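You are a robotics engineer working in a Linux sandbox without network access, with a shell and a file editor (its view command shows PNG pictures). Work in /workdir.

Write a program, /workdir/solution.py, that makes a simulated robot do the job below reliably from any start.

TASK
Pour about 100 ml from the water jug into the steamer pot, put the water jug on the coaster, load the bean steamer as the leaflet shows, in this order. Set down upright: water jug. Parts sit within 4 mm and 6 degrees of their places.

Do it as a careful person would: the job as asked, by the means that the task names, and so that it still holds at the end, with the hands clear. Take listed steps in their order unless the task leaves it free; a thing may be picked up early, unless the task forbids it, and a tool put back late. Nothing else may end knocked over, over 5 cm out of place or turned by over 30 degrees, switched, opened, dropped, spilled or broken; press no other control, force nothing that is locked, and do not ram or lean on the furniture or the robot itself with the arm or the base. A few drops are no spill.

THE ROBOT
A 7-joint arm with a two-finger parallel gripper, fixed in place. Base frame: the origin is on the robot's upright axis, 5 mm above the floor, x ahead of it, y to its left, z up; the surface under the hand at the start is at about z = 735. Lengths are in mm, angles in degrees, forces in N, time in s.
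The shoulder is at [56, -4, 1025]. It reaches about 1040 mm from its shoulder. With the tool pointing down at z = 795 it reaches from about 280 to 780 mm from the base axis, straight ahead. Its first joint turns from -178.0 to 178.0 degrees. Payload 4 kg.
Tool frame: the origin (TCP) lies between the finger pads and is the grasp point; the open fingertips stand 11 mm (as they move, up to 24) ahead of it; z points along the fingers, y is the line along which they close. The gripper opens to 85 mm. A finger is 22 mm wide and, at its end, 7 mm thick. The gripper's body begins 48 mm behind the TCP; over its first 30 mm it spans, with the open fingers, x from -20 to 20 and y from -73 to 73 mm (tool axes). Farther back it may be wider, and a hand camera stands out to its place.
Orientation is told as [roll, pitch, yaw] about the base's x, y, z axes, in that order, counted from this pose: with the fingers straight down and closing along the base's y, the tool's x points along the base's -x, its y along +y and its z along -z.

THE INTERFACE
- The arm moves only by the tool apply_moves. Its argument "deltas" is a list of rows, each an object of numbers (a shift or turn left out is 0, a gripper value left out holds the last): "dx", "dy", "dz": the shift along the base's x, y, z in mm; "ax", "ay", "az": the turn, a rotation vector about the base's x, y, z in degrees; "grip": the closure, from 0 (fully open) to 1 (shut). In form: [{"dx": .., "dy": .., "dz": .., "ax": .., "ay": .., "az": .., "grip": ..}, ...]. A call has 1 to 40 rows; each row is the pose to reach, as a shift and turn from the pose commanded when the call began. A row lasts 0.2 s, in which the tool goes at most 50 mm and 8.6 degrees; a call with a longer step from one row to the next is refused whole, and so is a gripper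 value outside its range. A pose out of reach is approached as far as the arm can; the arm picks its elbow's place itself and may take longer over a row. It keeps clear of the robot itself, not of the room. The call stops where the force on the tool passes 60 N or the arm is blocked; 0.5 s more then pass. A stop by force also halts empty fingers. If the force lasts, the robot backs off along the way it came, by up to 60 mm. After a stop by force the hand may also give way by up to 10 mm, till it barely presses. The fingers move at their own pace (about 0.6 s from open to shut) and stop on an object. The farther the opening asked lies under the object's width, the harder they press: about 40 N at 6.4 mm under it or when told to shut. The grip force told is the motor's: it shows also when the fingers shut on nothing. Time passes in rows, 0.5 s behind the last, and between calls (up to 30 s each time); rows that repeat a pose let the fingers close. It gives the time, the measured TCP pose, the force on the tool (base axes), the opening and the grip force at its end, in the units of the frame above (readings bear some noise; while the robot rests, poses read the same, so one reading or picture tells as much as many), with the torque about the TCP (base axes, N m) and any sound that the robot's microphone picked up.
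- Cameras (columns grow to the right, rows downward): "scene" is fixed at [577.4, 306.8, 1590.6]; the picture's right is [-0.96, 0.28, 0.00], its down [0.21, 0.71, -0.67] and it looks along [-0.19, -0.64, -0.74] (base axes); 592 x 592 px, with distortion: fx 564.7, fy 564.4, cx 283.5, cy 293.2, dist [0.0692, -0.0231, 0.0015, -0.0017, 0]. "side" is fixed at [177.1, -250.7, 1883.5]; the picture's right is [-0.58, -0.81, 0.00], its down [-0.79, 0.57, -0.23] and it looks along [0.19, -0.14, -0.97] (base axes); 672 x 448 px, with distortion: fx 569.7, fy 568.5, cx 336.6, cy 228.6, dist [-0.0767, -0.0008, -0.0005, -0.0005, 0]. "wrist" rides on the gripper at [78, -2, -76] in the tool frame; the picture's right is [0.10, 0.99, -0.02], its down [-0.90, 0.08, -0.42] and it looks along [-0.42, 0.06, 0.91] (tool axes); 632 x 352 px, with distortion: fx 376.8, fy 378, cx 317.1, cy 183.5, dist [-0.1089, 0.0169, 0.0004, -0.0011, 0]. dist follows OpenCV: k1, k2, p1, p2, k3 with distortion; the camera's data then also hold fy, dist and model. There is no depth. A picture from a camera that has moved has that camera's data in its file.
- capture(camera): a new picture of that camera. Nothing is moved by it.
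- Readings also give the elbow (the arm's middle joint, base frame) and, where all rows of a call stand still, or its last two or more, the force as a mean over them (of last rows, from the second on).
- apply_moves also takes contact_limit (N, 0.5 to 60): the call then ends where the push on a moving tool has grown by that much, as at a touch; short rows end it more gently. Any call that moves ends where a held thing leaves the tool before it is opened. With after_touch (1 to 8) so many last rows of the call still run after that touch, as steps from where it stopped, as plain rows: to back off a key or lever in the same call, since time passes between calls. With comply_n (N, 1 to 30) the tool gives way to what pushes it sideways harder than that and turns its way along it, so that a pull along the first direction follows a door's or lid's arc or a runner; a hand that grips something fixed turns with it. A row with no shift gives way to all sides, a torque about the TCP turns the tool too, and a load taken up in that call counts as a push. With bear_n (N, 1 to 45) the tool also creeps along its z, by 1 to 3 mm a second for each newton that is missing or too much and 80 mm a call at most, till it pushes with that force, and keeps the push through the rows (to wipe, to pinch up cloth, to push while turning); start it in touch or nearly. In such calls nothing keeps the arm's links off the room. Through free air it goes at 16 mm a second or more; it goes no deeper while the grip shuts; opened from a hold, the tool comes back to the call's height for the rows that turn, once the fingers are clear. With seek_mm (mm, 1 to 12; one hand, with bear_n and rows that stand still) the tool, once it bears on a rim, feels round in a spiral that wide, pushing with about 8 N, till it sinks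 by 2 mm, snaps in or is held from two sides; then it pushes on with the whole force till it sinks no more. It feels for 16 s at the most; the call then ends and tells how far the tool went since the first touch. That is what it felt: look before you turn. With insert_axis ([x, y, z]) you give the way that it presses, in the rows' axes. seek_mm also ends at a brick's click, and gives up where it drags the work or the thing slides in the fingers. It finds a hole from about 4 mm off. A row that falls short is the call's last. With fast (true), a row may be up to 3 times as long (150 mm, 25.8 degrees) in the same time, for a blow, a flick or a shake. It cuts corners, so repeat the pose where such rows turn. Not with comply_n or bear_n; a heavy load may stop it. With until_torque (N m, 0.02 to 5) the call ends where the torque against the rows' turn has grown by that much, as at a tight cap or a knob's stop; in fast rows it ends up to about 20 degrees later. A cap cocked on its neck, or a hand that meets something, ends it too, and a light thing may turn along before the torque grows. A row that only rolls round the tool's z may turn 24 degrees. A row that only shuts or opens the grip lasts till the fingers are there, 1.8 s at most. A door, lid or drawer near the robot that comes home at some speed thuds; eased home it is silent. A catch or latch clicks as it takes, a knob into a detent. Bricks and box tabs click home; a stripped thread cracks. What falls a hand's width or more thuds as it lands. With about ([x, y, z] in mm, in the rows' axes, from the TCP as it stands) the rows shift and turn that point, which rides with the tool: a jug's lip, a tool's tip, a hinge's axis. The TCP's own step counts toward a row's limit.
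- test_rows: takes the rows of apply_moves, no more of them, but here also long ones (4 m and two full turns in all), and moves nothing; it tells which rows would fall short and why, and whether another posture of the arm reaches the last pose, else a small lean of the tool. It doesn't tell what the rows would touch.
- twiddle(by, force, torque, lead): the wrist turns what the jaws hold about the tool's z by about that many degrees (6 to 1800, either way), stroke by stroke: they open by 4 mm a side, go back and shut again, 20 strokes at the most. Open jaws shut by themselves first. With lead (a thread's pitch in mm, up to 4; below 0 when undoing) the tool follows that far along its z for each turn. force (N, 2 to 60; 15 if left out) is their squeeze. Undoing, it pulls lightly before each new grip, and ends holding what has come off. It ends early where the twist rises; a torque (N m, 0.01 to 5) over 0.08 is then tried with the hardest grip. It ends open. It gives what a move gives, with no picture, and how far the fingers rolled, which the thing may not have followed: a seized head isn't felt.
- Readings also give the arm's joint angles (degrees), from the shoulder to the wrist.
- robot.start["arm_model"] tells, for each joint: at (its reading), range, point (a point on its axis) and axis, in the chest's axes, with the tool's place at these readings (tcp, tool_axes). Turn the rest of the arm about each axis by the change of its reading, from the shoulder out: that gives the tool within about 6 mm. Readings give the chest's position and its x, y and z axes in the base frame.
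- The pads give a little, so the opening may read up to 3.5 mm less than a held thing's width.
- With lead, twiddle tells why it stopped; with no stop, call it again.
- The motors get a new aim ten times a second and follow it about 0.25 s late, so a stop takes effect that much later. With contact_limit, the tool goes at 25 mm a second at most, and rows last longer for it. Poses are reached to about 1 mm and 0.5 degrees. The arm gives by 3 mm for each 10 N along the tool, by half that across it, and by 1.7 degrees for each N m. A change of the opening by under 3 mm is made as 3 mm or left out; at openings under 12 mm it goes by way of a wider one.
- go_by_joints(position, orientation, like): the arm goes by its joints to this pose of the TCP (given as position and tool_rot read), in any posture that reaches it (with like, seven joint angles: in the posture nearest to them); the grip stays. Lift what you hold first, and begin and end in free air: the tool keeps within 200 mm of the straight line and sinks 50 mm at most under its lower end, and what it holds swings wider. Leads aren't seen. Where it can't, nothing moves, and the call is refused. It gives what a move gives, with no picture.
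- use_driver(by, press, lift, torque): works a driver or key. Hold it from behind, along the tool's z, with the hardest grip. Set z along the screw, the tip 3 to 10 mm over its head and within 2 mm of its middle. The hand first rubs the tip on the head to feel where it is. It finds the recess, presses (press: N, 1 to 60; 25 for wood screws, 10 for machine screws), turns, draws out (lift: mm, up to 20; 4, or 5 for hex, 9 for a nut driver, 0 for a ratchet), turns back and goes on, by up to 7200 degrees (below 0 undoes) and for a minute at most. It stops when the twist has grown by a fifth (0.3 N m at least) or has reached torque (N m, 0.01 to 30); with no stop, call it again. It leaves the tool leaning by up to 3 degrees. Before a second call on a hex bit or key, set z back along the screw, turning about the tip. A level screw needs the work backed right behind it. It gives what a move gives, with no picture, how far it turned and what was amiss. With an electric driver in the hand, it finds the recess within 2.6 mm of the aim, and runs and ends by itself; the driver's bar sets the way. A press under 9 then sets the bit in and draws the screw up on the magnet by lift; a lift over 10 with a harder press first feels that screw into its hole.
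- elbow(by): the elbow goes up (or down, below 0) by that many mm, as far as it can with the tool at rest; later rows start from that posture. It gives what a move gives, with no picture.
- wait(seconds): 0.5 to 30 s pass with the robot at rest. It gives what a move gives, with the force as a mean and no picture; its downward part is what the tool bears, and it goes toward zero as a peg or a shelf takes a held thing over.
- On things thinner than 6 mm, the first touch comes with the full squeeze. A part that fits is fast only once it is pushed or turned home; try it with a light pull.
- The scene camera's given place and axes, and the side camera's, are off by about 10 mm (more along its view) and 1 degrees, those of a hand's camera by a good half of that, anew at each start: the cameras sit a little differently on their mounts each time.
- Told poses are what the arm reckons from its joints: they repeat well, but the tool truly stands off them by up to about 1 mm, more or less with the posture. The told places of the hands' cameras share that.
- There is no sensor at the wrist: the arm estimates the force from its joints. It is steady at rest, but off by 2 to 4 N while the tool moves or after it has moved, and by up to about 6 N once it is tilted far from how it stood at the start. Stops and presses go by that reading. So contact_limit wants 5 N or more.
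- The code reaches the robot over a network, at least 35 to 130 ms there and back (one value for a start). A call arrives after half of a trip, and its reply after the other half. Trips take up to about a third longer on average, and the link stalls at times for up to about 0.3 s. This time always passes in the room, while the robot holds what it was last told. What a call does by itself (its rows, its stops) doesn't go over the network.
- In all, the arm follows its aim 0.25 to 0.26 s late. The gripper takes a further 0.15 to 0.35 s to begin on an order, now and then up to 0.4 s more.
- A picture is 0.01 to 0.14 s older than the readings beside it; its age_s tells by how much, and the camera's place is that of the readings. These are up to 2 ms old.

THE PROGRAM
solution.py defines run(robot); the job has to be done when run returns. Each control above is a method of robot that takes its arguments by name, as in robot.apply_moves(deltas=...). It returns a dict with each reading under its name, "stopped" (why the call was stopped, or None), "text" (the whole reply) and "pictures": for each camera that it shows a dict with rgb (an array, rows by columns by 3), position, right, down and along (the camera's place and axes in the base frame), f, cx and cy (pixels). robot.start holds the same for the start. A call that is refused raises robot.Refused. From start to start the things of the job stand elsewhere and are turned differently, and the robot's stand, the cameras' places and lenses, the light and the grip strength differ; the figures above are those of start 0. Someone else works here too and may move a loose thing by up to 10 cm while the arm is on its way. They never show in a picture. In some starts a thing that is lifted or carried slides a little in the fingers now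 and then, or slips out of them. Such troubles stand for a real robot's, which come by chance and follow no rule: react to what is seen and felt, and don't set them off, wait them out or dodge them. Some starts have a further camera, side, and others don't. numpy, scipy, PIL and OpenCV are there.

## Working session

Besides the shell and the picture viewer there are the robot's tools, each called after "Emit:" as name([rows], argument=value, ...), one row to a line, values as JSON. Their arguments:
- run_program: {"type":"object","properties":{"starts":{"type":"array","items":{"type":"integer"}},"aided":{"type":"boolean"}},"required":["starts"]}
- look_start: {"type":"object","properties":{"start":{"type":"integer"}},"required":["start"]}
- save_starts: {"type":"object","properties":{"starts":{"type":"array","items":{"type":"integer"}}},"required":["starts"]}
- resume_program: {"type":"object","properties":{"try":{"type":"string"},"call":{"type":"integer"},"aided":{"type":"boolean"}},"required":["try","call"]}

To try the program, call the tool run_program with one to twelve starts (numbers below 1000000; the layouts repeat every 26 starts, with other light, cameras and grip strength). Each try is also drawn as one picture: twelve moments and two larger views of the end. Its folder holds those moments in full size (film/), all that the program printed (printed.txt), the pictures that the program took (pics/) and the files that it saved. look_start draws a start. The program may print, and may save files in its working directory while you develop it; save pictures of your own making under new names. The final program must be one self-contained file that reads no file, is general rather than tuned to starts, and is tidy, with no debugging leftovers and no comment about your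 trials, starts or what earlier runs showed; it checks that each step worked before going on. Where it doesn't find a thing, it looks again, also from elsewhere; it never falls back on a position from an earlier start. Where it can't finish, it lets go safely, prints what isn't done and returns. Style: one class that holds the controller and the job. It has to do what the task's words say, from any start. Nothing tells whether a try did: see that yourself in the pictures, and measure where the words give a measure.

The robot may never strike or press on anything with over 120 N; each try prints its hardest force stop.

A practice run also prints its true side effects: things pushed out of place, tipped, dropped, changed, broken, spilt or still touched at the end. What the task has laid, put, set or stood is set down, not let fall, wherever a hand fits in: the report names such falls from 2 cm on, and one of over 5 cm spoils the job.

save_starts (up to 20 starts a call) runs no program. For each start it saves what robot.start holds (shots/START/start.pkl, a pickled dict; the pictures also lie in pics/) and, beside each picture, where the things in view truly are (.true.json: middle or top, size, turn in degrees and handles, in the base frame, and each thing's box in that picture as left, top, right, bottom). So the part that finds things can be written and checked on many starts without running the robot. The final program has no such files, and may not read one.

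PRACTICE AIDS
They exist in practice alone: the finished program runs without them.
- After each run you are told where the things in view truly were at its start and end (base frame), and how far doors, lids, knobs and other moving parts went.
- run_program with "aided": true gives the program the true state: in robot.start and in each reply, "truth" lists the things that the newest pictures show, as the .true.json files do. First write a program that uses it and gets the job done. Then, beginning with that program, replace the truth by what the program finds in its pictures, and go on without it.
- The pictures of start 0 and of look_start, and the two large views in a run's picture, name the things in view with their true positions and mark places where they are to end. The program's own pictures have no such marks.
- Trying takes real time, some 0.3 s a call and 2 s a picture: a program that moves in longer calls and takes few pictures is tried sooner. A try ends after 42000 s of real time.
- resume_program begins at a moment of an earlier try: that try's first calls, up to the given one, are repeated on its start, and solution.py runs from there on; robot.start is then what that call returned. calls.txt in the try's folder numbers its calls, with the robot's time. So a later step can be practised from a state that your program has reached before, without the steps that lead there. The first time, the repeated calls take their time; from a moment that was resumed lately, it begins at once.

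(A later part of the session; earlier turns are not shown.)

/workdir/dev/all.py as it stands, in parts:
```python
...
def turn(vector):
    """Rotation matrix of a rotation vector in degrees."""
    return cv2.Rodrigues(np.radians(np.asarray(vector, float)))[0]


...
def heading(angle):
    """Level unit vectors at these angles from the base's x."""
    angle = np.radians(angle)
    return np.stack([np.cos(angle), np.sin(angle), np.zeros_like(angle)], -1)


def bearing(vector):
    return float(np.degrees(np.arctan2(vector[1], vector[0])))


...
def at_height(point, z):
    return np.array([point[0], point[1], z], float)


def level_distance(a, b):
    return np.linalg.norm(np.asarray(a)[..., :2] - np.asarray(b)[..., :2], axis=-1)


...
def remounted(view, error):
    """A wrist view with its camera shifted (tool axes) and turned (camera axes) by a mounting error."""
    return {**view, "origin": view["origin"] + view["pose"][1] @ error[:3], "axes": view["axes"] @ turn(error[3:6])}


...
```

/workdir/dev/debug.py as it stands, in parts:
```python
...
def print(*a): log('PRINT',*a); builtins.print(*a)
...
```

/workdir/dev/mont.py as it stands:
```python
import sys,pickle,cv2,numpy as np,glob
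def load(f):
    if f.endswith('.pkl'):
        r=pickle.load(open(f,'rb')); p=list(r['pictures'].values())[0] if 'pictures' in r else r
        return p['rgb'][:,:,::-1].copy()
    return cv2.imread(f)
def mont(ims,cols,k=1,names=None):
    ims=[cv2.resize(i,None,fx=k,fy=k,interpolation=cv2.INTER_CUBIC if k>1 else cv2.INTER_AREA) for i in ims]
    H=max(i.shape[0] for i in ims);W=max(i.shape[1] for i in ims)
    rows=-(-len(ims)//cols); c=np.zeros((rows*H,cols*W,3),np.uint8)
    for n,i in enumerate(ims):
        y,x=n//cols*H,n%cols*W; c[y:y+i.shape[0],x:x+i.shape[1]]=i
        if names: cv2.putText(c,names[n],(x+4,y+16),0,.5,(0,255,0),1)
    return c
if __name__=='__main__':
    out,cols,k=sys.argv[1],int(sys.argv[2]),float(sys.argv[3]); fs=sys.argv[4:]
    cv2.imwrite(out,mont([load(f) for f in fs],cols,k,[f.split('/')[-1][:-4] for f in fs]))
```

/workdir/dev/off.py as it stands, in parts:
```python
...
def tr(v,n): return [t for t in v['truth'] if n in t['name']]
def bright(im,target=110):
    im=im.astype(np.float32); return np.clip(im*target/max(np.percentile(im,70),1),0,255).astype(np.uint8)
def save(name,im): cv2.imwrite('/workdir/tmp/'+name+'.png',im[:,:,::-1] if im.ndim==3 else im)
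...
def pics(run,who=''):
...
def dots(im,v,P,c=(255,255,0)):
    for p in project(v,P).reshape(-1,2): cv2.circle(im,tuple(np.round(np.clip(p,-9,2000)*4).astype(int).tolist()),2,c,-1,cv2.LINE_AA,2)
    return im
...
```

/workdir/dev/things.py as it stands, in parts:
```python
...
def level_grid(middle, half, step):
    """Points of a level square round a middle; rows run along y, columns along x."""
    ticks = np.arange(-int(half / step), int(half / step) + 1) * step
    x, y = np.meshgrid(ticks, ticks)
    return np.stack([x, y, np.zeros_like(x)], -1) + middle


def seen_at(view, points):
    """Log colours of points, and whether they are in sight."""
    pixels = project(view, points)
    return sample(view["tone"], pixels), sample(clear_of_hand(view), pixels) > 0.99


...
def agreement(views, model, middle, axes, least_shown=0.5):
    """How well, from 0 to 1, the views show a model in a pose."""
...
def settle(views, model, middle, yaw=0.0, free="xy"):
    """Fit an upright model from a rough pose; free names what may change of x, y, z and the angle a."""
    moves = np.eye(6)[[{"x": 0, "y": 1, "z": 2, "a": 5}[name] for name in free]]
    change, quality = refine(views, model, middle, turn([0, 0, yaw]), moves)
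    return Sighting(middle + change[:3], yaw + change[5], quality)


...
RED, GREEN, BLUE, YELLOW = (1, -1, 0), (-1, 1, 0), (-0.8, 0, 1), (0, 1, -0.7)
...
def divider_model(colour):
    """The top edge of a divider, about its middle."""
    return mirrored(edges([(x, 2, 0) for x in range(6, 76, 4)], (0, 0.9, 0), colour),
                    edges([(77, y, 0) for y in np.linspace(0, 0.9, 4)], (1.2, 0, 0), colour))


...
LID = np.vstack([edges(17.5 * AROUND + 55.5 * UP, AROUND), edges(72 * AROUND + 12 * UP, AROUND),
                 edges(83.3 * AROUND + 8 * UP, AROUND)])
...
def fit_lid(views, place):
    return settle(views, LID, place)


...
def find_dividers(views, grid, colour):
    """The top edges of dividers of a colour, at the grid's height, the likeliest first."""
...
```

View /workdir/runs/015_start34/film.png

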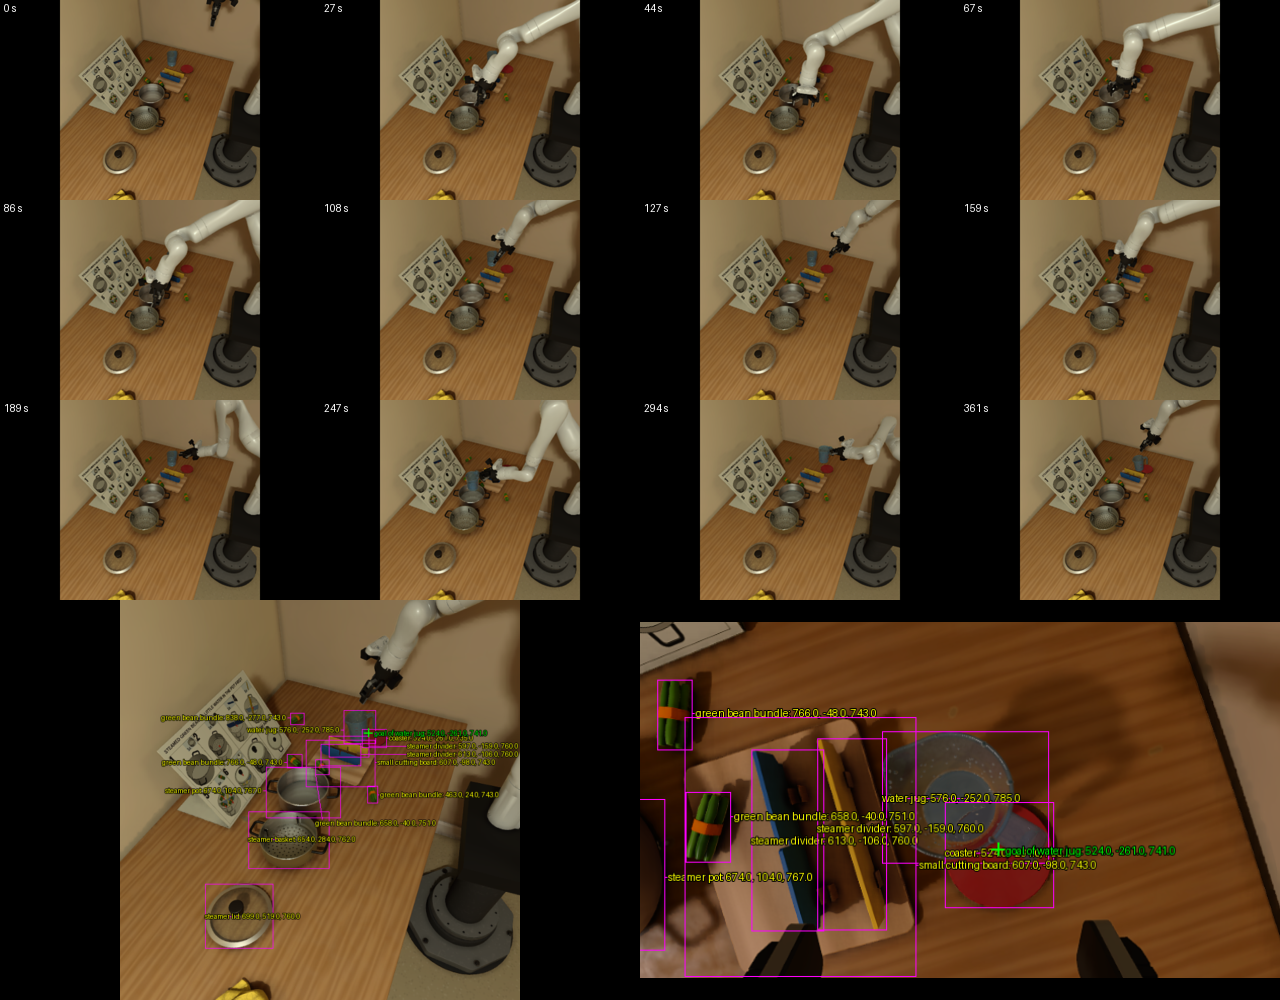

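```bash
cd /workdir; ls shots; cat > tmp/t.py <<'E'
exec(open('/workdir/dev/off.py').read())
V=pics('015*58','survey')[:5]
sh=np.array([56,-4,1025.])
print(V[0]['table'])
M=pics('015*58','inspect')[0]; table=M['table']
mount=pickle.load(open('/workdir/runs/015_start58/meta.pkl','rb'))[0][15]['mount']
V=[remounted(v,mount) for v in V]
g=level_grid(np.array([600,0,table+48]),660,2.0)
for c in (BLUE,YELLOW):
    print([ (f.middle[:2],f.yaw,round(float(f.quality),2)) for f in find_dividers(V,g,c)[:4]])
for t in V[3]['truth']: print(t['name'],t['centre'],t.get('size'),t['yaw'])
save('a',np.vstack([np.hstack([bright(V[2]['rgb']),bright(V[3]['rgb'])]),np.hstack([bright(V[4]['rgb']),bright(V[1]['rgb'])])]))
E
python3 tmp/t.py
```

```text
0
1
10
11
12
13
14
15
2
3
4
5
6
7
8
9
740.0
[(array([ 564., -312.]), np.float64(172.5), 0.33), (array([544., 556.]), np.float64(65.0), 0.27), (array([  96., -490.]), np.float64(175.0), 0.24), (array([466., 602.]), np.float64(92.5), 0.22)]
[(array([ 954., -336.]), np.float64(132.5), 0.53), (array([ 562., -352.]), np.float64(172.5), 0.28), (array([ 996., -186.]), np.float64(167.5), 0.2), (array([ 370., -264.]), np.float64(57.5), 0.16)]
water jug [614.0, -503.0, 789.0] [118.0, 80.0, 95.0] -152.0
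steamer pot [564.0, -84.0, 776.0] [164.0, 238.0, 70.0] -117.0
coaster [429.0, -461.0, 744.0] [96.0, 96.0, 6.0] -87.0
steamer basket [616.0, 121.0, 771.0] [164.0, 240.0, 60.0] -94.0
steamer lid [634.0, 339.0, 770.0] [166.0, 166.0, 56.0] -90.0
steamer divider [567.0, -314.0, 769.0] [154.0, 4.0, 40.0] 172.0
steamer divider [561.0, -355.0, 769.0] [154.0, 4.0, 40.0] 172.0
green bean bundle [379.0, -420.0, 756.0] [60.0, 25.0, 23.0] -19.0
green bean bundle [351.0, -293.0, 753.0] [60.0, 25.0, 23.0] -108.0
green bean bundle [661.0, -272.0, 761.0] [60.0, 25.0, 23.0] -25.0
green bean bundle [718.0, -355.0, 753.0] [60.0, 25.0, 23.0] -160.0
small cutting board [570.0, -294.0, 752.0] [170.0, 200.0, 22.0] -98.0
```

View /workdir/tmp/a.png

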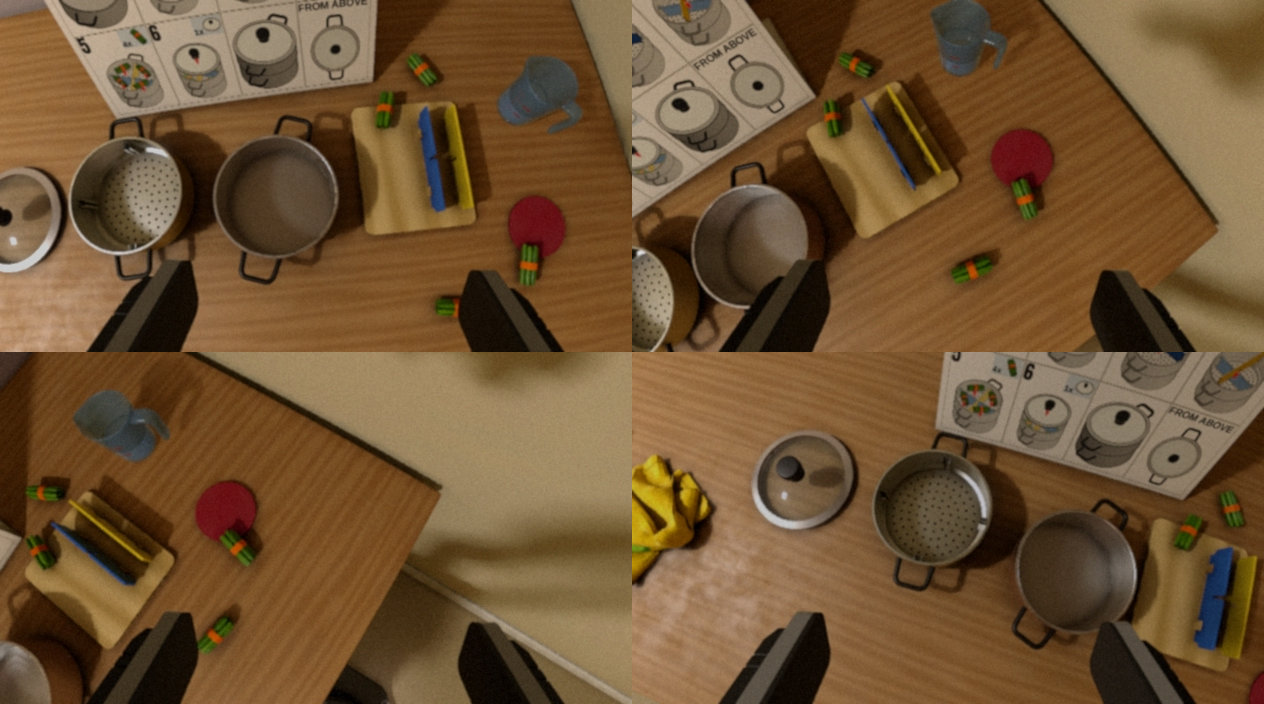

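```bash
cd /workdir; cat > tmp/t.py <<'E'
exec(open('/workdir/dev/off.py').read())
sh=np.array([56,-4,1025.])
ims=[]
for s in range(16):
    T={}
    for f in glob.glob(f'shots/{s}/**/*.true.json',recursive=True):
        J=json.load(open(f)); J=J if isinstance(J,list) else J.get('things',J)
        for t in J: T[(t['name'],tuple(t.get('centre',t.get('top',[]))))]=t
    def f(n):
        return ' '.join(f"({level_distance(t['centre'],sh):.0f},{bearing(np.array(t['centre'])-sh):.0f}"+(f" y{t['yaw']:.0f}" if n in('leaf',) else '')+")" for (k,_),t in T.items() if n in k)
    print(s,*[n+f(n) for n in ('leaf','pot','basket','lid','jug','coaster','board','bundle')])
    if s==0: print({k for k,_ in T})
    ims.append(cv2.resize(bright(cv2.imread(glob.glob(f'shots/{s}/pics/*scene.png')[0])[:,:,::-1]),(330,330),interpolation=cv2.INTER_AREA))
save('b',np.vstack([np.hstack(ims[i:i+4]) for i in range(0,16,4)]))
E
python3 tmp/t.py
```

```text
0 leaf pot(596,-49) basket(610,-29) lid(652,-12) jug(789,-77) coaster(693,-85) board bundle(525,-86) (597,-67) (771,-84) (489,-77)
{'steamer basket', 'coaster', 'water jug', 'green bean bundle', 'steamer lid', 'steamer pot', 'steamer divider'}
1 leaf pot(570,4) basket(612,21) lid(649,42) jug(719,-31) coaster(595,-37) board bundle(417,-21) (502,-13) (664,-10) (780,-26)
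2 leaf pot(629,-46) basket(633,-28) lid(717,-11) jug(797,-76) coaster(692,-81) board bundle(920,-69) (349,-43) (668,-90) (472,-74)
3 leaf pot(536,-9) basket(553,14) lid(629,31) jug(722,-41) coaster(562,-49) board bundle(575,-41) (748,-52) (382,-11) (719,-29)
4 leaf pot(605,-6) basket(601,15) lid(705,31) jug(766,-37) coaster(636,-42) board bundle(587,-52) (693,-52) (423,-26) (423,-38)
5 leaf pot(591,-51) basket(572,-31) lid(665,-14) jug(810,-79) coaster(685,-86) board bundle(605,-91) (712,-96) (844,-70) (651,-82)
6 leaf pot(514,-9) basket(574,13) lid(672,31) jug(749,-42) coaster(590,-51) board(590,-29) bundle(527,-52) (413,-44) (662,-24) (749,-28)
7 leaf pot(534,-10) basket(563,12) lid(700,27) jug(740,-41) coaster(624,-49) board bundle(394,-35) (731,-50) (621,-27) (699,-22)
8 leaf pot(627,10) basket(664,26) lid(829,39) jug(661,-26) coaster(533,-29) board(559,-10) bundle(711,-4) (828,-19) (603,-3) (408,4)
9 leaf pot(548,-12) basket(585,8) lid(653,29) jug(768,-42) coaster(636,-46) board bundle(720,-45) (419,-40) (552,-53) (789,-30)
10 leaf pot(570,17) basket(669,33) lid(777,50) jug(701,-17) coaster(609,-21) board bundle(531,-23) (573,0) (497,3) (808,-6)
11 leaf pot(635,12) basket(680,27) lid(839,39) jug(664,-25) coaster(534,-32) board bundle(403,-23) (792,-23) (465,-38) (582,-3)
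12 leaf pot(580,-8) basket(558,11) lid(677,31) jug(756,-40) coaster(629,-46) board bundle(462,-28) (795,-25) (375,-40) (666,-19)
13 leaf pot(610,-13) basket(610,5) lid(666,24) jug(824,-40) coaster(708,-50) board bundle(462,-24) (531,-45) (559,-33) (854,-29)
14 leaf pot(615,-54) basket(549,-36) lid(643,-15) jug(796,-82) coaster(676,-89) board bundle(693,-67) (737,-95) (619,-84) (497,-84)
15 leaf pot(606,-3) basket(619,17) lid(728,31) jug(758,-35) coaster(633,-43) board bundle(441,-34) (428,-10) (778,-23) (696,-13)
```

View /workdir/tmp/b.png

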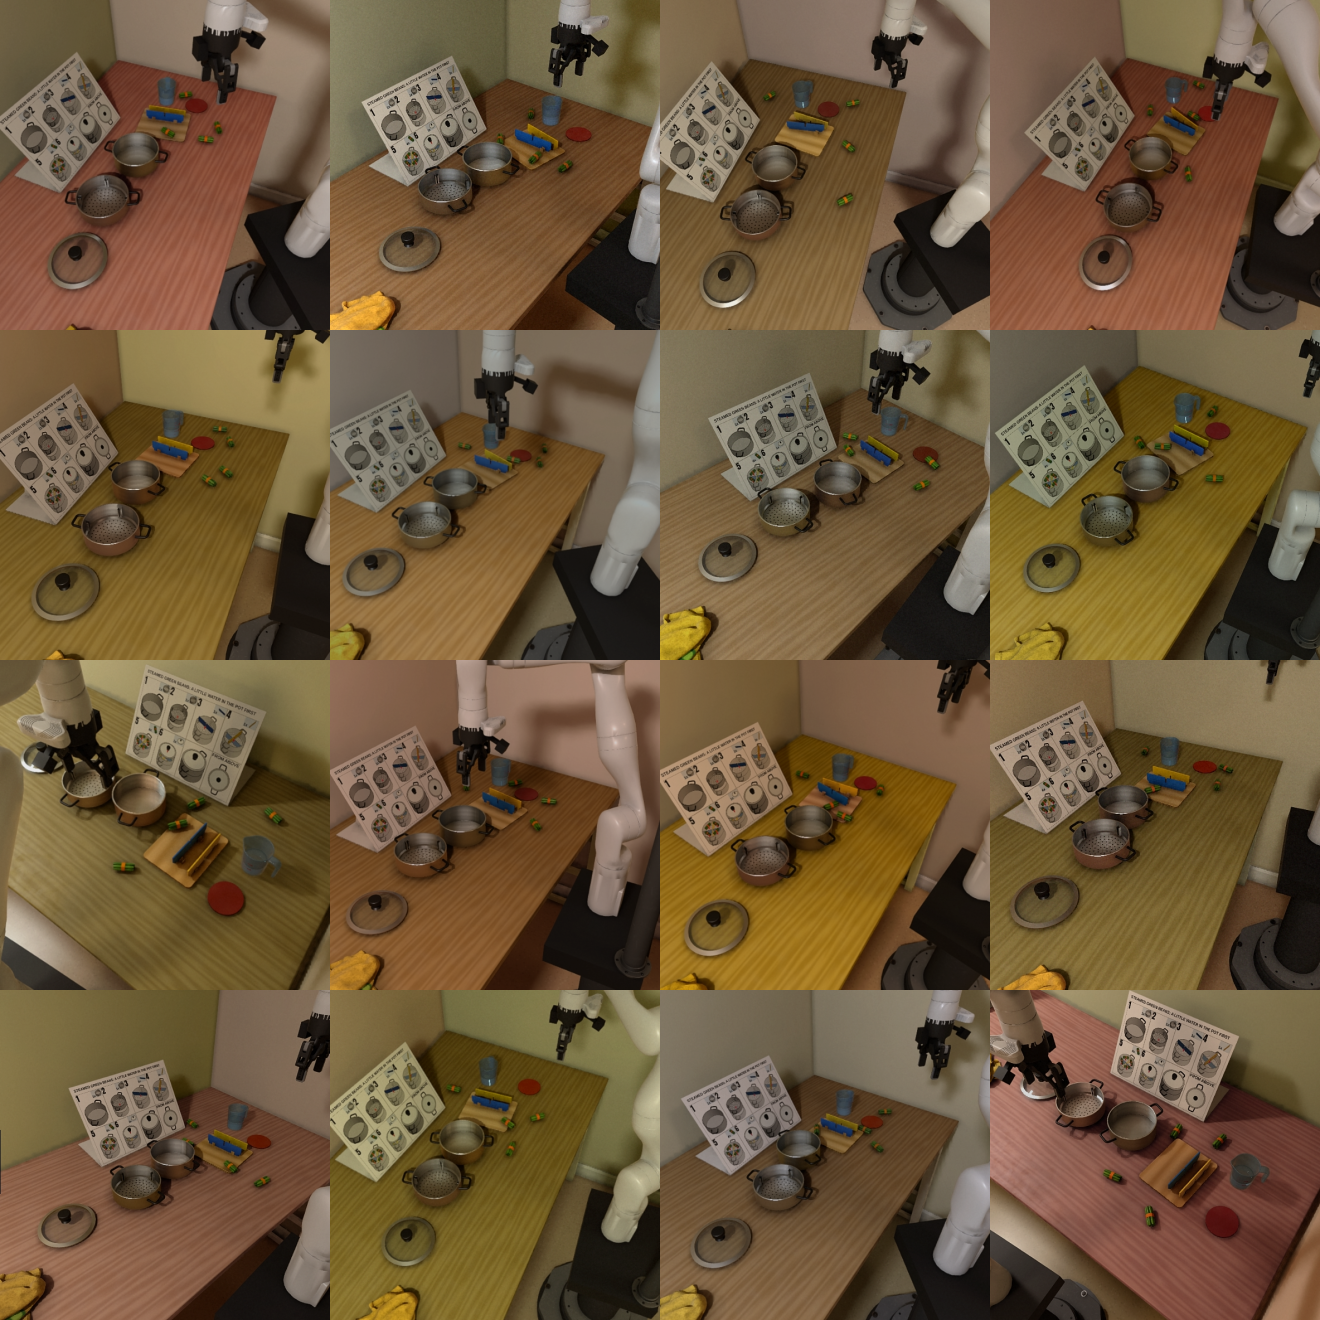

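```bash
cd /workdir; grep -B9 -A2 'PRINT Trying' runs/015_start62/log.txt | cut -c1-200; echo; grep -B8 -A1 'PRINT Trying' runs/015_start28/log.txt | cut -c1-200; echo; grep -B6 'PRINT Trying' runs/015_start39/log.txt | cut -c1-200; grep -c SLID runs/015*/log.txt
```

```text
#122 pour/take_jug/grip_jug/take/travel/glide t 191.8 [654.1, -248.8, 819.5] [-6.9, 66.0, 166.4] F [0.3, -0.5, -0.4] w 19.5 0.1 q [-27, 56, 10, 118, -148, 65, 165]   
#123 PIC33 pour/take_jug/grip_jug/take/snap
#124 pour/take_jug/grip_jug/take/glide t 193.3 [670.0, -250.0, 813.1] [-7.1, 65.9, 166.4] F [0.4, -1.7, 0.7] w 19.5 0.0 q [-21, 58, 17, 115, -148, 66, 159]   
#125 pour/take_jug/grip_jug/take/feel/glide t 196.6 [709.0, -254.0, 795.0] [-7.9, 65.6, 166.1] F [-0.5, 0.1, -0.1] w 19.5 0.1 q [-20, 61, 16, 107, -149, 62, 156]   
#126 pour/take_jug/grip_jug/take/set_opening t 197.8 [709.7, -253.8, 795.2] [-8.1, 65.6, 165.9] F [1.0, 0.3, -0.7] w 9.9 38.1 q [-20, 61, 16, 107, -149, 62, 156]   
  = take jug None <[ 731.7 -191.8  739. ] 263.0 q0.33>err [ 1.3  0.  -1. ] -0.0 tilt 0
#127 pour/take_jug/glide t 199.7 [709.9, -253.7, 824.6] [-7.1, 65.5, 166.9] F [0.4, 0.0, -2.8] w 9.9 38.0 q [-20, 57, 17, 108, -147, 59, 154]   
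#128 pour/bring_jug_over_pot/glance/travel/glide t 201.9 [709.6, -253.6, 904.1] [-7.2, 65.5, 166.8] F [1.5, -0.7, -4.2] w 9.9 37.9 q [-20, 46, 17, 110, -141, 51, 149]   
#129 pour/bring_jug_over_pot/glance/travel/sweep t 208.9 [507.7, 273.8, 942.6] [-7.8, 65.5, 163.2] F [0.9, -0.6, -4.2] w 9.9 37.8 q [108, 64, 78, 125, -145, 2, 68]   
PRINT Trying to pour the water: a move ended early (out of reach).
#130 let_go/glide t 210.4 [508.5, 273.6, 963.0] [-8.0, 65.8, 163.0] F [0.7, -0.3, -3.1] w 9.9 38.1 q [109, 61, 79, 124, -143, 0, 69]   
#131 let_go/set_down/travel/sweep t 218.7 [709.0, -254.1, 904.5] [-8.2, 65.3, 165.6] F [2.3, 0.4, -4.6] w 9.9 37.8 q [11, 77, 80, 111, -147, 86, 98]   

#440 PIC75 close_lid/locate/inspect_round/look/picture_from/snap
  = inspect_round lid (<[ 758.7 -143.8  749.8] 0.0 q0.69>, view) err [-0.3  0.2  0.8] 43.0 tilt 0
  = choose lid (-11.63, 8) 
#441 close_lid/take/set_opening t 764.8 [726.9, -140.2, 929.7] [-0.1, 29.1, 168.2] F [0.1, 3.7, -0.1] w 55.2 0.0 q [-16, 38, -7, 81, 8, 31, -6]   
#442 close_lid/take/travel/glide t 766.2 [726.8, -139.6, 965.1] [-0.1, 29.1, 168.2] F [-0.9, 3.2, 0.3] w 55.2 0.2 q [-17, 36, -10, 78, 10, 36, -7]   
#443 close_lid/take/travel/sweep t 767.8 [749.4, -141.8, 964.0] [-0.1, 8.0, 168.7] F [-1.3, 1.7, 0.4] w 55.2 0.1 q [-14, 55, -9, 33, 8, 83, -2]   
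#444 close_lid/take/travel/glide t 769.7 [748.3, -142.1, 866.9] [-0.1, 8.0, 168.2] F [-1.3, 1.9, 0.3] w 55.2 0.0 q [-14, 58, -8, 46, 8, 68, -3]   
#445 PIC76 close_lid/take/snap
PRINT Trying to put on the lid: the lid isn't where it was seen.
#446 let_go/glide t 771.8 [743.0, -141.0, 907.2] [-0.1, 8.0, 168.2] F [0.4, 1.0, -0.7] w 55.2 0.0 q [-14, 55, -8, 44, 7, 72, -3]   

#240 insert_divider/take/set_opening t 441.6 [574.4, -415.0, 908.9] [0.0, 23.0, -179.7] F [-1.5, -2.4, -0.1] w 16.4 0.2 q [-54, 44, -15, 71, -7, 48, 49]   
#241 insert_divider/take/travel/glide t 443.1 [574.5, -415.3, 953.6] [0.0, 23.0, -179.7] F [-0.4, -1.0, -2.2] w 16.4 0.1 q [-54, 42, -15, 67, -7, 54, 48]   
#242 insert_divider/take/travel/sweep t 449.3 [597.8, -411.4, 953.3] [-0.2, 0.1, 0.1] F [0.9, -0.4, -0.1] w 16.4 0.2 q [-31, 60, 28, 26, -24, 96, -135]   
#243 insert_divider/take/travel/raise_elbow t 450.8 [597.9, -411.3, 953.4] [-0.2, 0.0, 0.2] F [-0.9, -0.7, 0.3] w 16.4 0.1 q [-35, 59, 9, 25, -7, 94, -140]   
#244 insert_divider/take/travel/glide t 452.6 [606.5, -417.6, 851.0] [0.2, -0.2, 0.2] F [0.7, 0.9, -0.4] w 16.4 0.1 q [-35, 63, 9, 35, -8, 80, -139]   
#245 PIC49 insert_divider/take/snap
PRINT Trying to put in the yellow divider: the yellow divider isn't where it was seen.
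--
#253 insert_divider/take/set_opening t 469.2 [573.8, -416.1, 909.0] [-0.1, 22.9, -179.9] F [1.3, -1.5, -0.4] w 16.0 0.0 q [-55, 44, -15, 71, -6, 48, 48]   
#254 insert_divider/take/travel/glide t 470.6 [573.8, -416.3, 953.5] [0.0, 22.9, -179.9] F [-0.7, -0.8, -1.7] w 16.0 0.1 q [-54, 42, -15, 67, -6, 54, 47]   
#255 insert_divider/take/travel/sweep t 476.9 [598.7, -410.5, 952.5] [-0.1, 0.0, 0.2] F [-0.1, -1.5, 0.4] w 16.0 0.1 q [-31, 60, 27, 26, -24, 96, -136]   
#256 insert_divider/take/travel/raise_elbow t 478.5 [598.6, -410.8, 953.0] [-0.2, 0.0, 0.2] F [0.8, -0.6, 1.0] w 16.0 0.0 q [-35, 59, 9, 25, -8, 94, -140]   
#257 insert_divider/take/travel/glide t 480.3 [606.3, -417.9, 851.4] [-0.1, 0.0, 0.2] F [1.7, -1.3, 0.2] w 16.0 0.1 q [-34, 63, 9, 35, -8, 81, -139]   
#258 PIC51 insert_divider/take/snap
PRINT Trying to put in the yellow divider: the yellow divider isn't where it was seen.
runs/015_start28/log.txt:2
runs/015_start29/log.txt:0
runs/015_start33/log.txt:0
runs/015_start34/log.txt:7
runs/015_start37/log.txt:0
runs/015_start39/log.txt:7
runs/015_start40/log.txt:0
runs/015_start53/log.txt:10
runs/015_start58/log.txt:0
runs/015_start62/log.txt:0
```

```bash
cd /workdir; awk '/^#9[0-9] |^#1[01][0-9] |^#12[012] /' runs/015_start62/log.txt | grep -v PIC | sed -E 's/F \[[^]]*\]//' | cut -c1-170; grep SLID runs/015_start{28,39,53}/log.txt | cut -c10-; grep -h go_by_joints runs/01[25]*/log.txt | grep -v calibrate | sed -E 's/.*q \[/[/' | tr '\n' ' '
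cat > tmp/t.py <<'E'
exec(open('/workdir/dev/off.py').read())
a=[v for v in pics('015*28') if v['i']==76][0]; b=[v for v in pics('015*39') if v['i'] in (49,51,53)]
l=a['things']['lid']; print(l,fit_lid([a],l.middle),tr(a,'lid')[0]['centre'])
ims=[dots(bright(a['rgb']),a,LID[:,0]+l.middle)]
for v in b:
    d=v['things']['yellow divider']; m=divider_model(YELLOW); print(d,settle([v],m,d.middle,d.yaw),agreement([v],m,d.middle,turn([0,0,d.yaw])),[(t['centre'],t['tilt']) for t in tr(v,'divider')])
    ims.append(dots(bright(v['rgb']),v,m[:,1]@turn([0,0,d.yaw]).T+d.middle,(255,0,0)))
save('a',np.vstack([np.hstack(ims[:2]),np.hstack(ims[2:])]))
E
python3 tmp/t.py
```

```text
#90 find_things/locate/inspect_bundle/look/picture_from/travel/sweep t 142.9 [531.7, -12.3, 952.8] [0.1, 23.8, -138.0]  w 85.2 0.1 q [-31, 20, -22, 106, -17, 40, 65]   
#91 find_things/locate/inspect_bundle/look/picture_from/travel/raise_elbow t 143.8 [531.9, -12.8, 953.0] [0.0, 23.9, -138.1]  w 85.2 0.0 q [-31, 20, -22, 106, -17, 40, 65
#92 find_things/locate/inspect_bundle/look/picture_from/travel/glide t 145.5 [532.2, -12.7, 862.9] [-0.1, 23.9, -137.6]  w 85.2 0.0 q [-31, 30, -23, 113, -18, 25, 70]   
#94 find_things/locate/places_to_try/look/picture_from/travel/glide t 147.7 [532.5, -12.8, 954.8] [0.1, 23.9, -137.6]  w 85.2 0.0 q [-31, 20, -22, 106, -17, 41, 65]   
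#95 find_things/locate/places_to_try/look/picture_from/travel/sweep t 150.5 [584.2, -219.4, 1057.0] [-0.3, 24.1, 158.0]  w 85.2 0.1 q [-20, 19, 4, 86, -3, 50, 3]   
#97 find_things/locate/places_to_try/look/picture_from/travel/sweep t 152.1 [690.4, -188.4, 1058.0] [0.2, 23.7, 164.0]  w 85.2 0.1 q [-15, 31, 3, 65, -2, 58, 2]   
#99 find_things/locate/places_to_try/look/picture_from/travel/sweep t 155.3 [566.4, 142.7, 1058.6] [0.2, 24.5, -163.4]  w 85.2 0.0 q [8, 13, -8, 93, 3, 48, -1]   
#101 find_things/locate/inspect_bundle/look/picture_from/travel/sweep t 159.4 [820.0, -95.1, 952.9] [-0.3, 23.9, 173.3]  w 85.2 0.1 q [-7, 51, 0, 47, 0, 57, 1]   
#102 find_things/locate/inspect_bundle/look/picture_from/travel/glide t 161.2 [820.2, -95.1, 862.9] [0.1, 24.1, 173.5]  w 85.2 0.0 q [-7, 55, 0, 56, 0, 44, 1]   
#104 pour/locate/inspect_round/look/picture_from/travel/glide t 163.0 [820.4, -95.8, 954.9] [0.1, 24.1, 173.5]  w 85.2 0.0 q [-7, 51, 0, 47, 0, 56, 1]   
#105 pour/locate/inspect_round/look/picture_from/travel/sweep t 166.7 [566.8, 141.8, 973.0] [-0.1, 23.8, -163.6]  w 85.2 0.1 q [9, 19, -6, 103, 3, 34, -1]   
#107 pour/take_jug/locate/inspect_round/look/picture_from/travel/sweep t 169.9 [584.8, -220.2, 954.0] [-0.1, 23.9, 158.0]  w 85.2 0.0 q [-20, 25, 4, 97, -5, 33, 5]   
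#108 pour/take_jug/locate/inspect_round/look/picture_from/travel/glide t 171.4 [584.8, -219.0, 898.0] [0.0, 23.9, 158.1]  w 85.2 0.2 q [-20, 29, 3, 102, -5, 24, 6]   
#110 pour/take_jug/inspect_jug/locate/inspect_round/look/picture_from/travel/glide t 173.0 [584.7, -219.3, 954.8] [0.0, 24.0, 158.1]  w 85.2 0.0 q [-19, 24, 4, 97, -4, 33
#111 pour/take_jug/inspect_jug/locate/inspect_round/look/picture_from/travel/sweep t 174.7 [690.7, -188.5, 953.6] [0.5, 24.1, 164.3]  w 85.2 0.0 q [-14, 35, 4, 78, -3, 41
#112 pour/take_jug/inspect_jug/locate/inspect_round/look/picture_from/travel/glide t 175.6 [689.8, -188.8, 928.4] [-0.3, 24.1, 163.9]  w 85.2 0.0 q [-15, 37, 3, 81, -4, 3
#114 pour/take_jug/inspect_jug/look/picture_from/travel/glide t 177.3 [690.0, -189.0, 954.2] [-0.3, 24.0, 163.9]  w 85.2 0.0 q [-15, 35, 3, 78, -4, 41, 4]   
#115 pour/take_jug/inspect_jug/look/picture_from/travel/sweep t 179.7 [656.3, -233.1, 954.2] [0.3, 47.9, -155.8]  w 85.2 0.1 q [-68, 48, -50, 89, -11, 29, 71]   
#116 pour/take_jug/inspect_jug/look/picture_from/travel/raise_elbow t 182.0 [655.9, -232.8, 953.7] [0.2, 47.8, -155.9]  w 85.2 0.1 q [-50, 39, -16, 90, -53, 40, 101]   
#117 pour/take_jug/inspect_jug/look/picture_from/travel/glide t 183.6 [655.8, -234.1, 881.8] [-0.1, 48.3, -156.1]  w 85.2 0.0 q [-52, 47, -20, 93, -59, 33, 114]   
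#119 pour/take_jug/grip_jug/take/set_opening t 185.3 [656.2, -233.8, 882.2] [-0.4, 48.2, -156.4]  w 19.5 0.1 q [-52, 47, -19, 92, -58, 34, 113]   
#120 pour/take_jug/grip_jug/take/travel/glide t 187.0 [655.9, -234.1, 953.6] [-0.4, 48.2, -156.4]  w 19.5 0.0 q [-50, 39, -16, 89, -53, 41, 102]   
#121 pour/take_jug/grip_jug/take/travel/sweep t 190.1 [655.0, -248.6, 904.2] [-7.8, 65.7, 166.1]  w 19.5 0.1 q [-42, 44, -9, 118, -146, 47, 172]   
#122 pour/take_jug/grip_jug/take/travel/glide t 191.8 [654.1, -248.8, 819.5] [-6.9, 66.0, 166.4]  w 19.5 0.1 q [-27, 56, 10, 118, -148, 65, 165]   
start28/log.txt:  = INHAND SLID jug [-5.1  0.  -6.2] tilt 2
start28/log.txt:  = INHAND SLID lid [1.4 0.4 3.3] tilt 3
start39/log.txt:  = INHAND SLID jug [-1.7 -0.3 -2.1] tilt 0
start39/log.txt:  = INHAND SLID jug [-5.   0.  -3.3] tilt 1
start39/log.txt:  = INHAND SLID jug [-4.7 -0.4 -4.1] tilt 1
start39/log.txt:  = INHAND SLID jug [-4.1 -0.9 -3.9] tilt 1
start39/log.txt:  = INHAND SLID blue divider [-1.1  2.5 -0.3] tilt 0
start39/log.txt:  = INHAND SLID yellow divider [ 1.2 -2.   1.3] tilt 2
start39/log.txt:  = INHAND SLID third bundle [ 2.8 -0.5  0. ] tilt 12
start53/log.txt:  = INHAND SLID jug [-2.4 -2.3 -3.8] tilt 1
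start53/log.txt:  = INHAND SLID jug [-2.  -1.6 -2.8] tilt 1
start53/log.txt:  = INHAND SLID jug [-2.6 -2.5 -3.2] tilt 1
start53/log.txt:  = INHAND SLID jug [-4.7 -1.4 -5.2] tilt 2
start53/log.txt:  = INHAND SLID jug [-4.8 -1.7 -4.7] tilt 2
start53/log.txt:  = INHAND SLID jug [-4.6 -0.8 -4.7] tilt 2
start53/log.txt:  = INHAND SLID jug [-0.8 -2.1 -2.1] tilt 0
start53/log.txt:  = INHAND SLID basket [-0.9  0.7  3.2] tilt 1
start53/log.txt:  = INHAND SLID basket [-1.6  0.6  2.6] tilt 0
start53/log.txt:  = INHAND SLID yellow divider [0.7 0.5 2.8] tilt 3
[-35, 40, 0, 71, 0, 41, 0]    [-57, 48, -2, 104, 52, -45, -25]    [-43, 26, 0, 97, 0, 30, 0]    [-77, 45, 0, 63, -1, 41, 1]    [-92, 48, 0, 104, 34, -41, -19]    [-86, 33, 0, 85, -1, 30, 1]    [-39, 44, 0, 121, 19, -51, -5]    [-29, 36, 1, 79, 0, 38, 0]    [-50, 45, 0, 117, 33, -51, -13]    [-37, 23, -1, 102, 1, 28, -2]    [-81, 33, 0, 82, 0, 34, 0]    [-43, 29, 0, 89, 0, 40, 0]    [-86, 35, 0, 79, -1, 43, 1]    [-34, 44, 0, 115, -33, -48, 9]    [-51, 23, 0, 102, 0, 27, 1]    [-40, 45, 0, 112, -3, -43, 1]    [-57, 46, 0, 108, 33, -43, -17]    [-46, 28, 0, 90, 0, 38, 0]    [-22, 24, 0, 99, 0, 30, 0]    [-81, 33, 0, 83, -1, 34, 1]    [-49, 42, 0, 121, 8, -49, -5]    [-48, 19, 0, 104, 0, 34, 0]    [-50, 26, 0, 96, 0, 33, 0]    [-29, 15, 0, 113, 0, 28, 0]    [-14, 41, -1, 129, -23, -57, 5]    [-23, 31, 1, 85, 0, 41, 0]    [-51, 43, 0, 119, 51, -53, -17]    [-59, 53, -1, 89, 58, -39, -36]    [-50, 36, 0, 76, 0, 43, 0]    [-84, 47, 0, 106, 7, -39, -3]    [-96, 49, 0, 102, 34, -40, -20]    [-88, 34, 0, 81, 0, 43, 0]    [-106, 65, 3, 18, -24, 92, -78]    [-40, 44, -1, 120, 19, -51, -4]    [-30, 37, 0, 75, 0, 45, 0]    [-36, 24, 0, 99, 0, 35, 0]    [-64, 42, 0, 136, 37, -64, -3]    [-37, 24, -1, 99, 1, 35, -1]    [16, 18, 1, 103, -1, 33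, 2]    [-36, 43, -1, 118, 35, -50, -13]    [-23, 25, 0, 97, 0, 33, 1]    Sighting(middle=array([ 758.67, -143.83,  749.82]), yaw=np.float64(0.0), quality=np.float64(0.6907586081873467)) Sighting(middle=array([ 745.58, -121.7 ,  749.82]), yaw=np.float64(0.0), quality=np.float64(0.6912338986945843)) [738.0, -108.0, 777.0]
Sighting(middle=array([ 623.06, -417.45,  786.22]), yaw=np.float64(0.1741289902894147), quality=np.float64(0.6191397870700993)) Sighting(middle=array([ 619.06, -416.6 ,  786.22]), yaw=np.float64(0.1741289902894147), quality=np.float64(0.6897081846575015)) 0.6216917559064637 [([650.0, -143.0, 822.0], 0), ([624.0, -416.0, 766.0], 0)]
Sighting(middle=array([ 623.22, -417.36,  786.22]), yaw=np.float64(0.17785506816018348), quality=np.float64(0.6176872183657959)) Sighting(middle=array([ 619.02, -416.47,  786.22]), yaw=np.float64(0.17785506816018348), quality=np.float64(0.6902730587230309)) 0.6202569035521638 [([650.0, -143.0, 822.0], 0), ([624.0, -416.0, 766.0], 0)]
Sighting(middle=array([ 622.74, -417.48,  786.22]), yaw=np.float64(0.1886096584574659), quality=np.float64(0.6200197204314631)) Sighting(middle=array([ 619.43, -416.39,  786.22]), yaw=np.float64(0.1886096584574659), quality=np.float64(0.6885845930636193)) 0.569962047067178 [([650.0, -143.0, 822.0], 0), ([624.0, -416.0, 766.0], 0)]
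```

View /workdir/tmp/a.png

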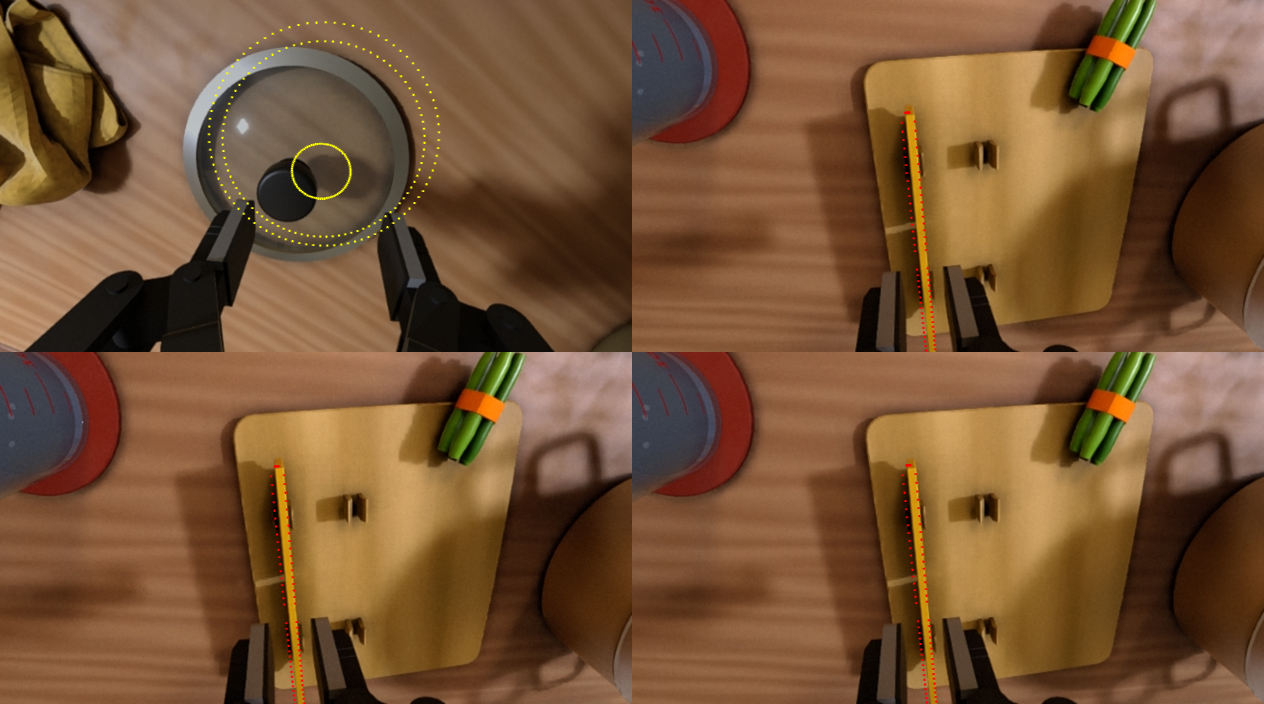

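```bash
cd /workdir; cat > tmp/ov.py <<'E'
exec(open('/workdir/dev/off.py').read())
sh=np.array([56,-4,1025.])
def overview(run):
    M=pickle.load(open(glob.glob('/workdir/runs/'+run)[0]+'/meta.pkl','rb'))
    st=pickle.loads(M[1][1])[1]
    V=[remounted(v,st['mount_error']) for v in pics(run,'calibrate_camera/survey')[:5]]
    return V,st
RS=[r.split('/')[-2] for r in sorted(glob.glob('/workdir/runs/01[125]*/meta.pkl'))]
E
cat > tmp/t.py <<'E'
exec(open('/workdir/tmp/ov.py').read())
print(RS); ims=[]
for r in RS[4:][::2][:9]:
    V,st=overview(r)
    g=level_grid(np.zeros(3),660,3.0)[::-1]@turn([0,0,st['ahead']-90]).T+at_height(sh+550*heading(st['ahead']),st['table'])
    tot=0;w=0
    for v in V:
        t,c=seen_at(v,g); k=c*np.exp(-level_distance(g,v['origin'])/30); tot+=np.exp(t)*k[...,None]; w+=k
    ims.append(bright(tot/np.maximum(w,1e-30)[...,None],90))
save('a',np.vstack([np.hstack(ims[i:i+3]) for i in range(0,9,3)]))
E
python3 tmp/t.py; python3 - <<'E'
import pickle,glob
for r in sorted(glob.glob('/workdir/runs/01[25]*/meta.pkl')):
    M=pickle.load(open(r,'rb'))[0]
    L=[t for m in M for t in m['truth'] if 'leaf' in t['name']]
    P=[t for m in M for t in m['truth'] if 'pot' in t['name']]
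    if L: print(r[14:25],{k:L[0][k] for k in('centre','size','yaw','foot_top_z')},P[0]['centre'])
E
```

```text
['011_start12', '011_start27', '011_start30', '011_start35', '012_start15', '012_start26', '012_start27', '012_start28', '012_start30', '012_start31', '012_start32', '012_start34', '012_start35', '012_start36', '015_start28', '015_start29', '015_start33', '015_start34', '015_start37', '015_start39', '015_start40', '015_start53', '015_start58', '015_start62']
012_start15 {'centre': [934.0, -21.0, 870.0], 'size': [420.0, 193.0, 265.0], 'yaw': -94.0, 'foot_top_z': [737.0, 1002.0]} [661.0, -34.0, 772.0]
012_start26 {'centre': [661.0, -611.0, 867.0], 'size': [420.0, 193.0, 265.0], 'yaw': -130.0, 'foot_top_z': [735.0, 1000.0]} [445.0, -456.0, 770.0]
012_start27 {'centre': [883.0, 66.0, 863.0], 'size': [420.0, 193.0, 265.0], 'yaw': -83.0, 'foot_top_z': [731.0, 996.0]} [625.0, 33.0, 766.0]
012_start28 {'centre': [675.0, -648.0, 882.0], 'size': [420.0, 193.0, 265.0], 'yaw': -131.0, 'foot_top_z': [749.0, 1014.0]} [493.0, -457.0, 784.0]
012_start30 {'centre': [914.0, -37.0, 871.0], 'size': [420.0, 193.0, 265.0], 'yaw': -90.0, 'foot_top_z': [738.0, 1003.0]} [658.0, -69.0, 773.0]
012_start31 {'centre': [642.0, -645.0, 865.0], 'size': [420.0, 193.0, 265.0], 'yaw': -131.0, 'foot_top_z': [733.0, 998.0]} [427.0, -464.0, 768.0]
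012_start32 {'centre': [834.0, -71.0, 874.0], 'size': [420.0, 193.0, 265.0], 'yaw': -95.0, 'foot_top_z': [741.0, 1007.0]} [564.0, -84.0, 776.0]
012_start34 {'centre': [925.0, 63.0, 864.0], 'size': [420.0, 193.0, 265.0], 'yaw': -95.0, 'foot_top_z': [732.0, 997.0]} [674.0, 104.0, 767.0]
012_start35 {'centre': [869.0, -117.0, 874.0], 'size': [420.0, 193.0, 265.0], 'yaw': -95.0, 'foot_top_z': [741.0, 1007.0]} [592.0, -118.0, 776.0]
012_start36 {'centre': [890.0, 244.0, 872.0], 'size': [420.0, 193.0, 265.0], 'yaw': -87.0, 'foot_top_z': [740.0, 1005.0]} [602.0, 160.0, 775.0]
015_start28 {'centre': [675.0, -648.0, 882.0], 'size': [420.0, 193.0, 265.0], 'yaw': -131.0, 'foot_top_z': [749.0, 1014.0]} [493.0, -457.0, 784.0]
015_start29 {'centre': [854.0, -105.0, 877.0], 'size': [420.0, 193.0, 265.0], 'yaw': -95.0, 'foot_top_z': [744.0, 1010.0]} [586.0, -84.0, 779.0]
015_start33 {'centre': [894.0, -85.0, 872.0], 'size': [420.0, 193.0, 265.0], 'yaw': -96.0, 'foot_top_z': [740.0, 1005.0]} [581.0, -99.0, 775.0]
015_start34 {'centre': [925.0, 63.0, 864.0], 'size': [420.0, 193.0, 265.0], 'yaw': -95.0, 'foot_top_z': [732.0, 997.0]} [674.0, 104.0, 767.0]
015_start37 {'centre': [926.0, 80.0, 873.0], 'size': [420.0, 193.0, 265.0], 'yaw': -98.0, 'foot_top_z': [740.0, 1006.0]} [678.0, 123.0, 775.0]
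015_start39 {'centre': [928.0, -124.0, 871.0], 'size': [420.0, 193.0, 265.0], 'yaw': -101.0, 'foot_top_z': [738.0, 1003.0]} [650.0, -143.0, 773.0]
015_start40 {'centre': [591.0, -662.0, 866.0], 'size': [420.0, 193.0, 265.0], 'yaw': -134.0, 'foot_top_z': [733.0, 999.0]} [414.0, -504.0, 768.0]
015_start53 {'centre': [883.0, 66.0, 863.0], 'size': [420.0, 193.0, 265.0], 'yaw': -83.0, 'foot_top_z': [731.0, 996.0]} [625.0, 33.0, 766.0]
015_start58 {'centre': [834.0, -71.0, 874.0], 'size': [420.0, 193.0, 265.0], 'yaw': -95.0, 'foot_top_z': [741.0, 1007.0]} [564.0, -84.0, 776.0]
015_start62 {'centre': [890.0, 244.0, 872.0], 'size': [420.0, 193.0, 265.0], 'yaw': -87.0, 'foot_top_z': [740.0, 1005.0]} [602.0, 161.0, 775.0]
```

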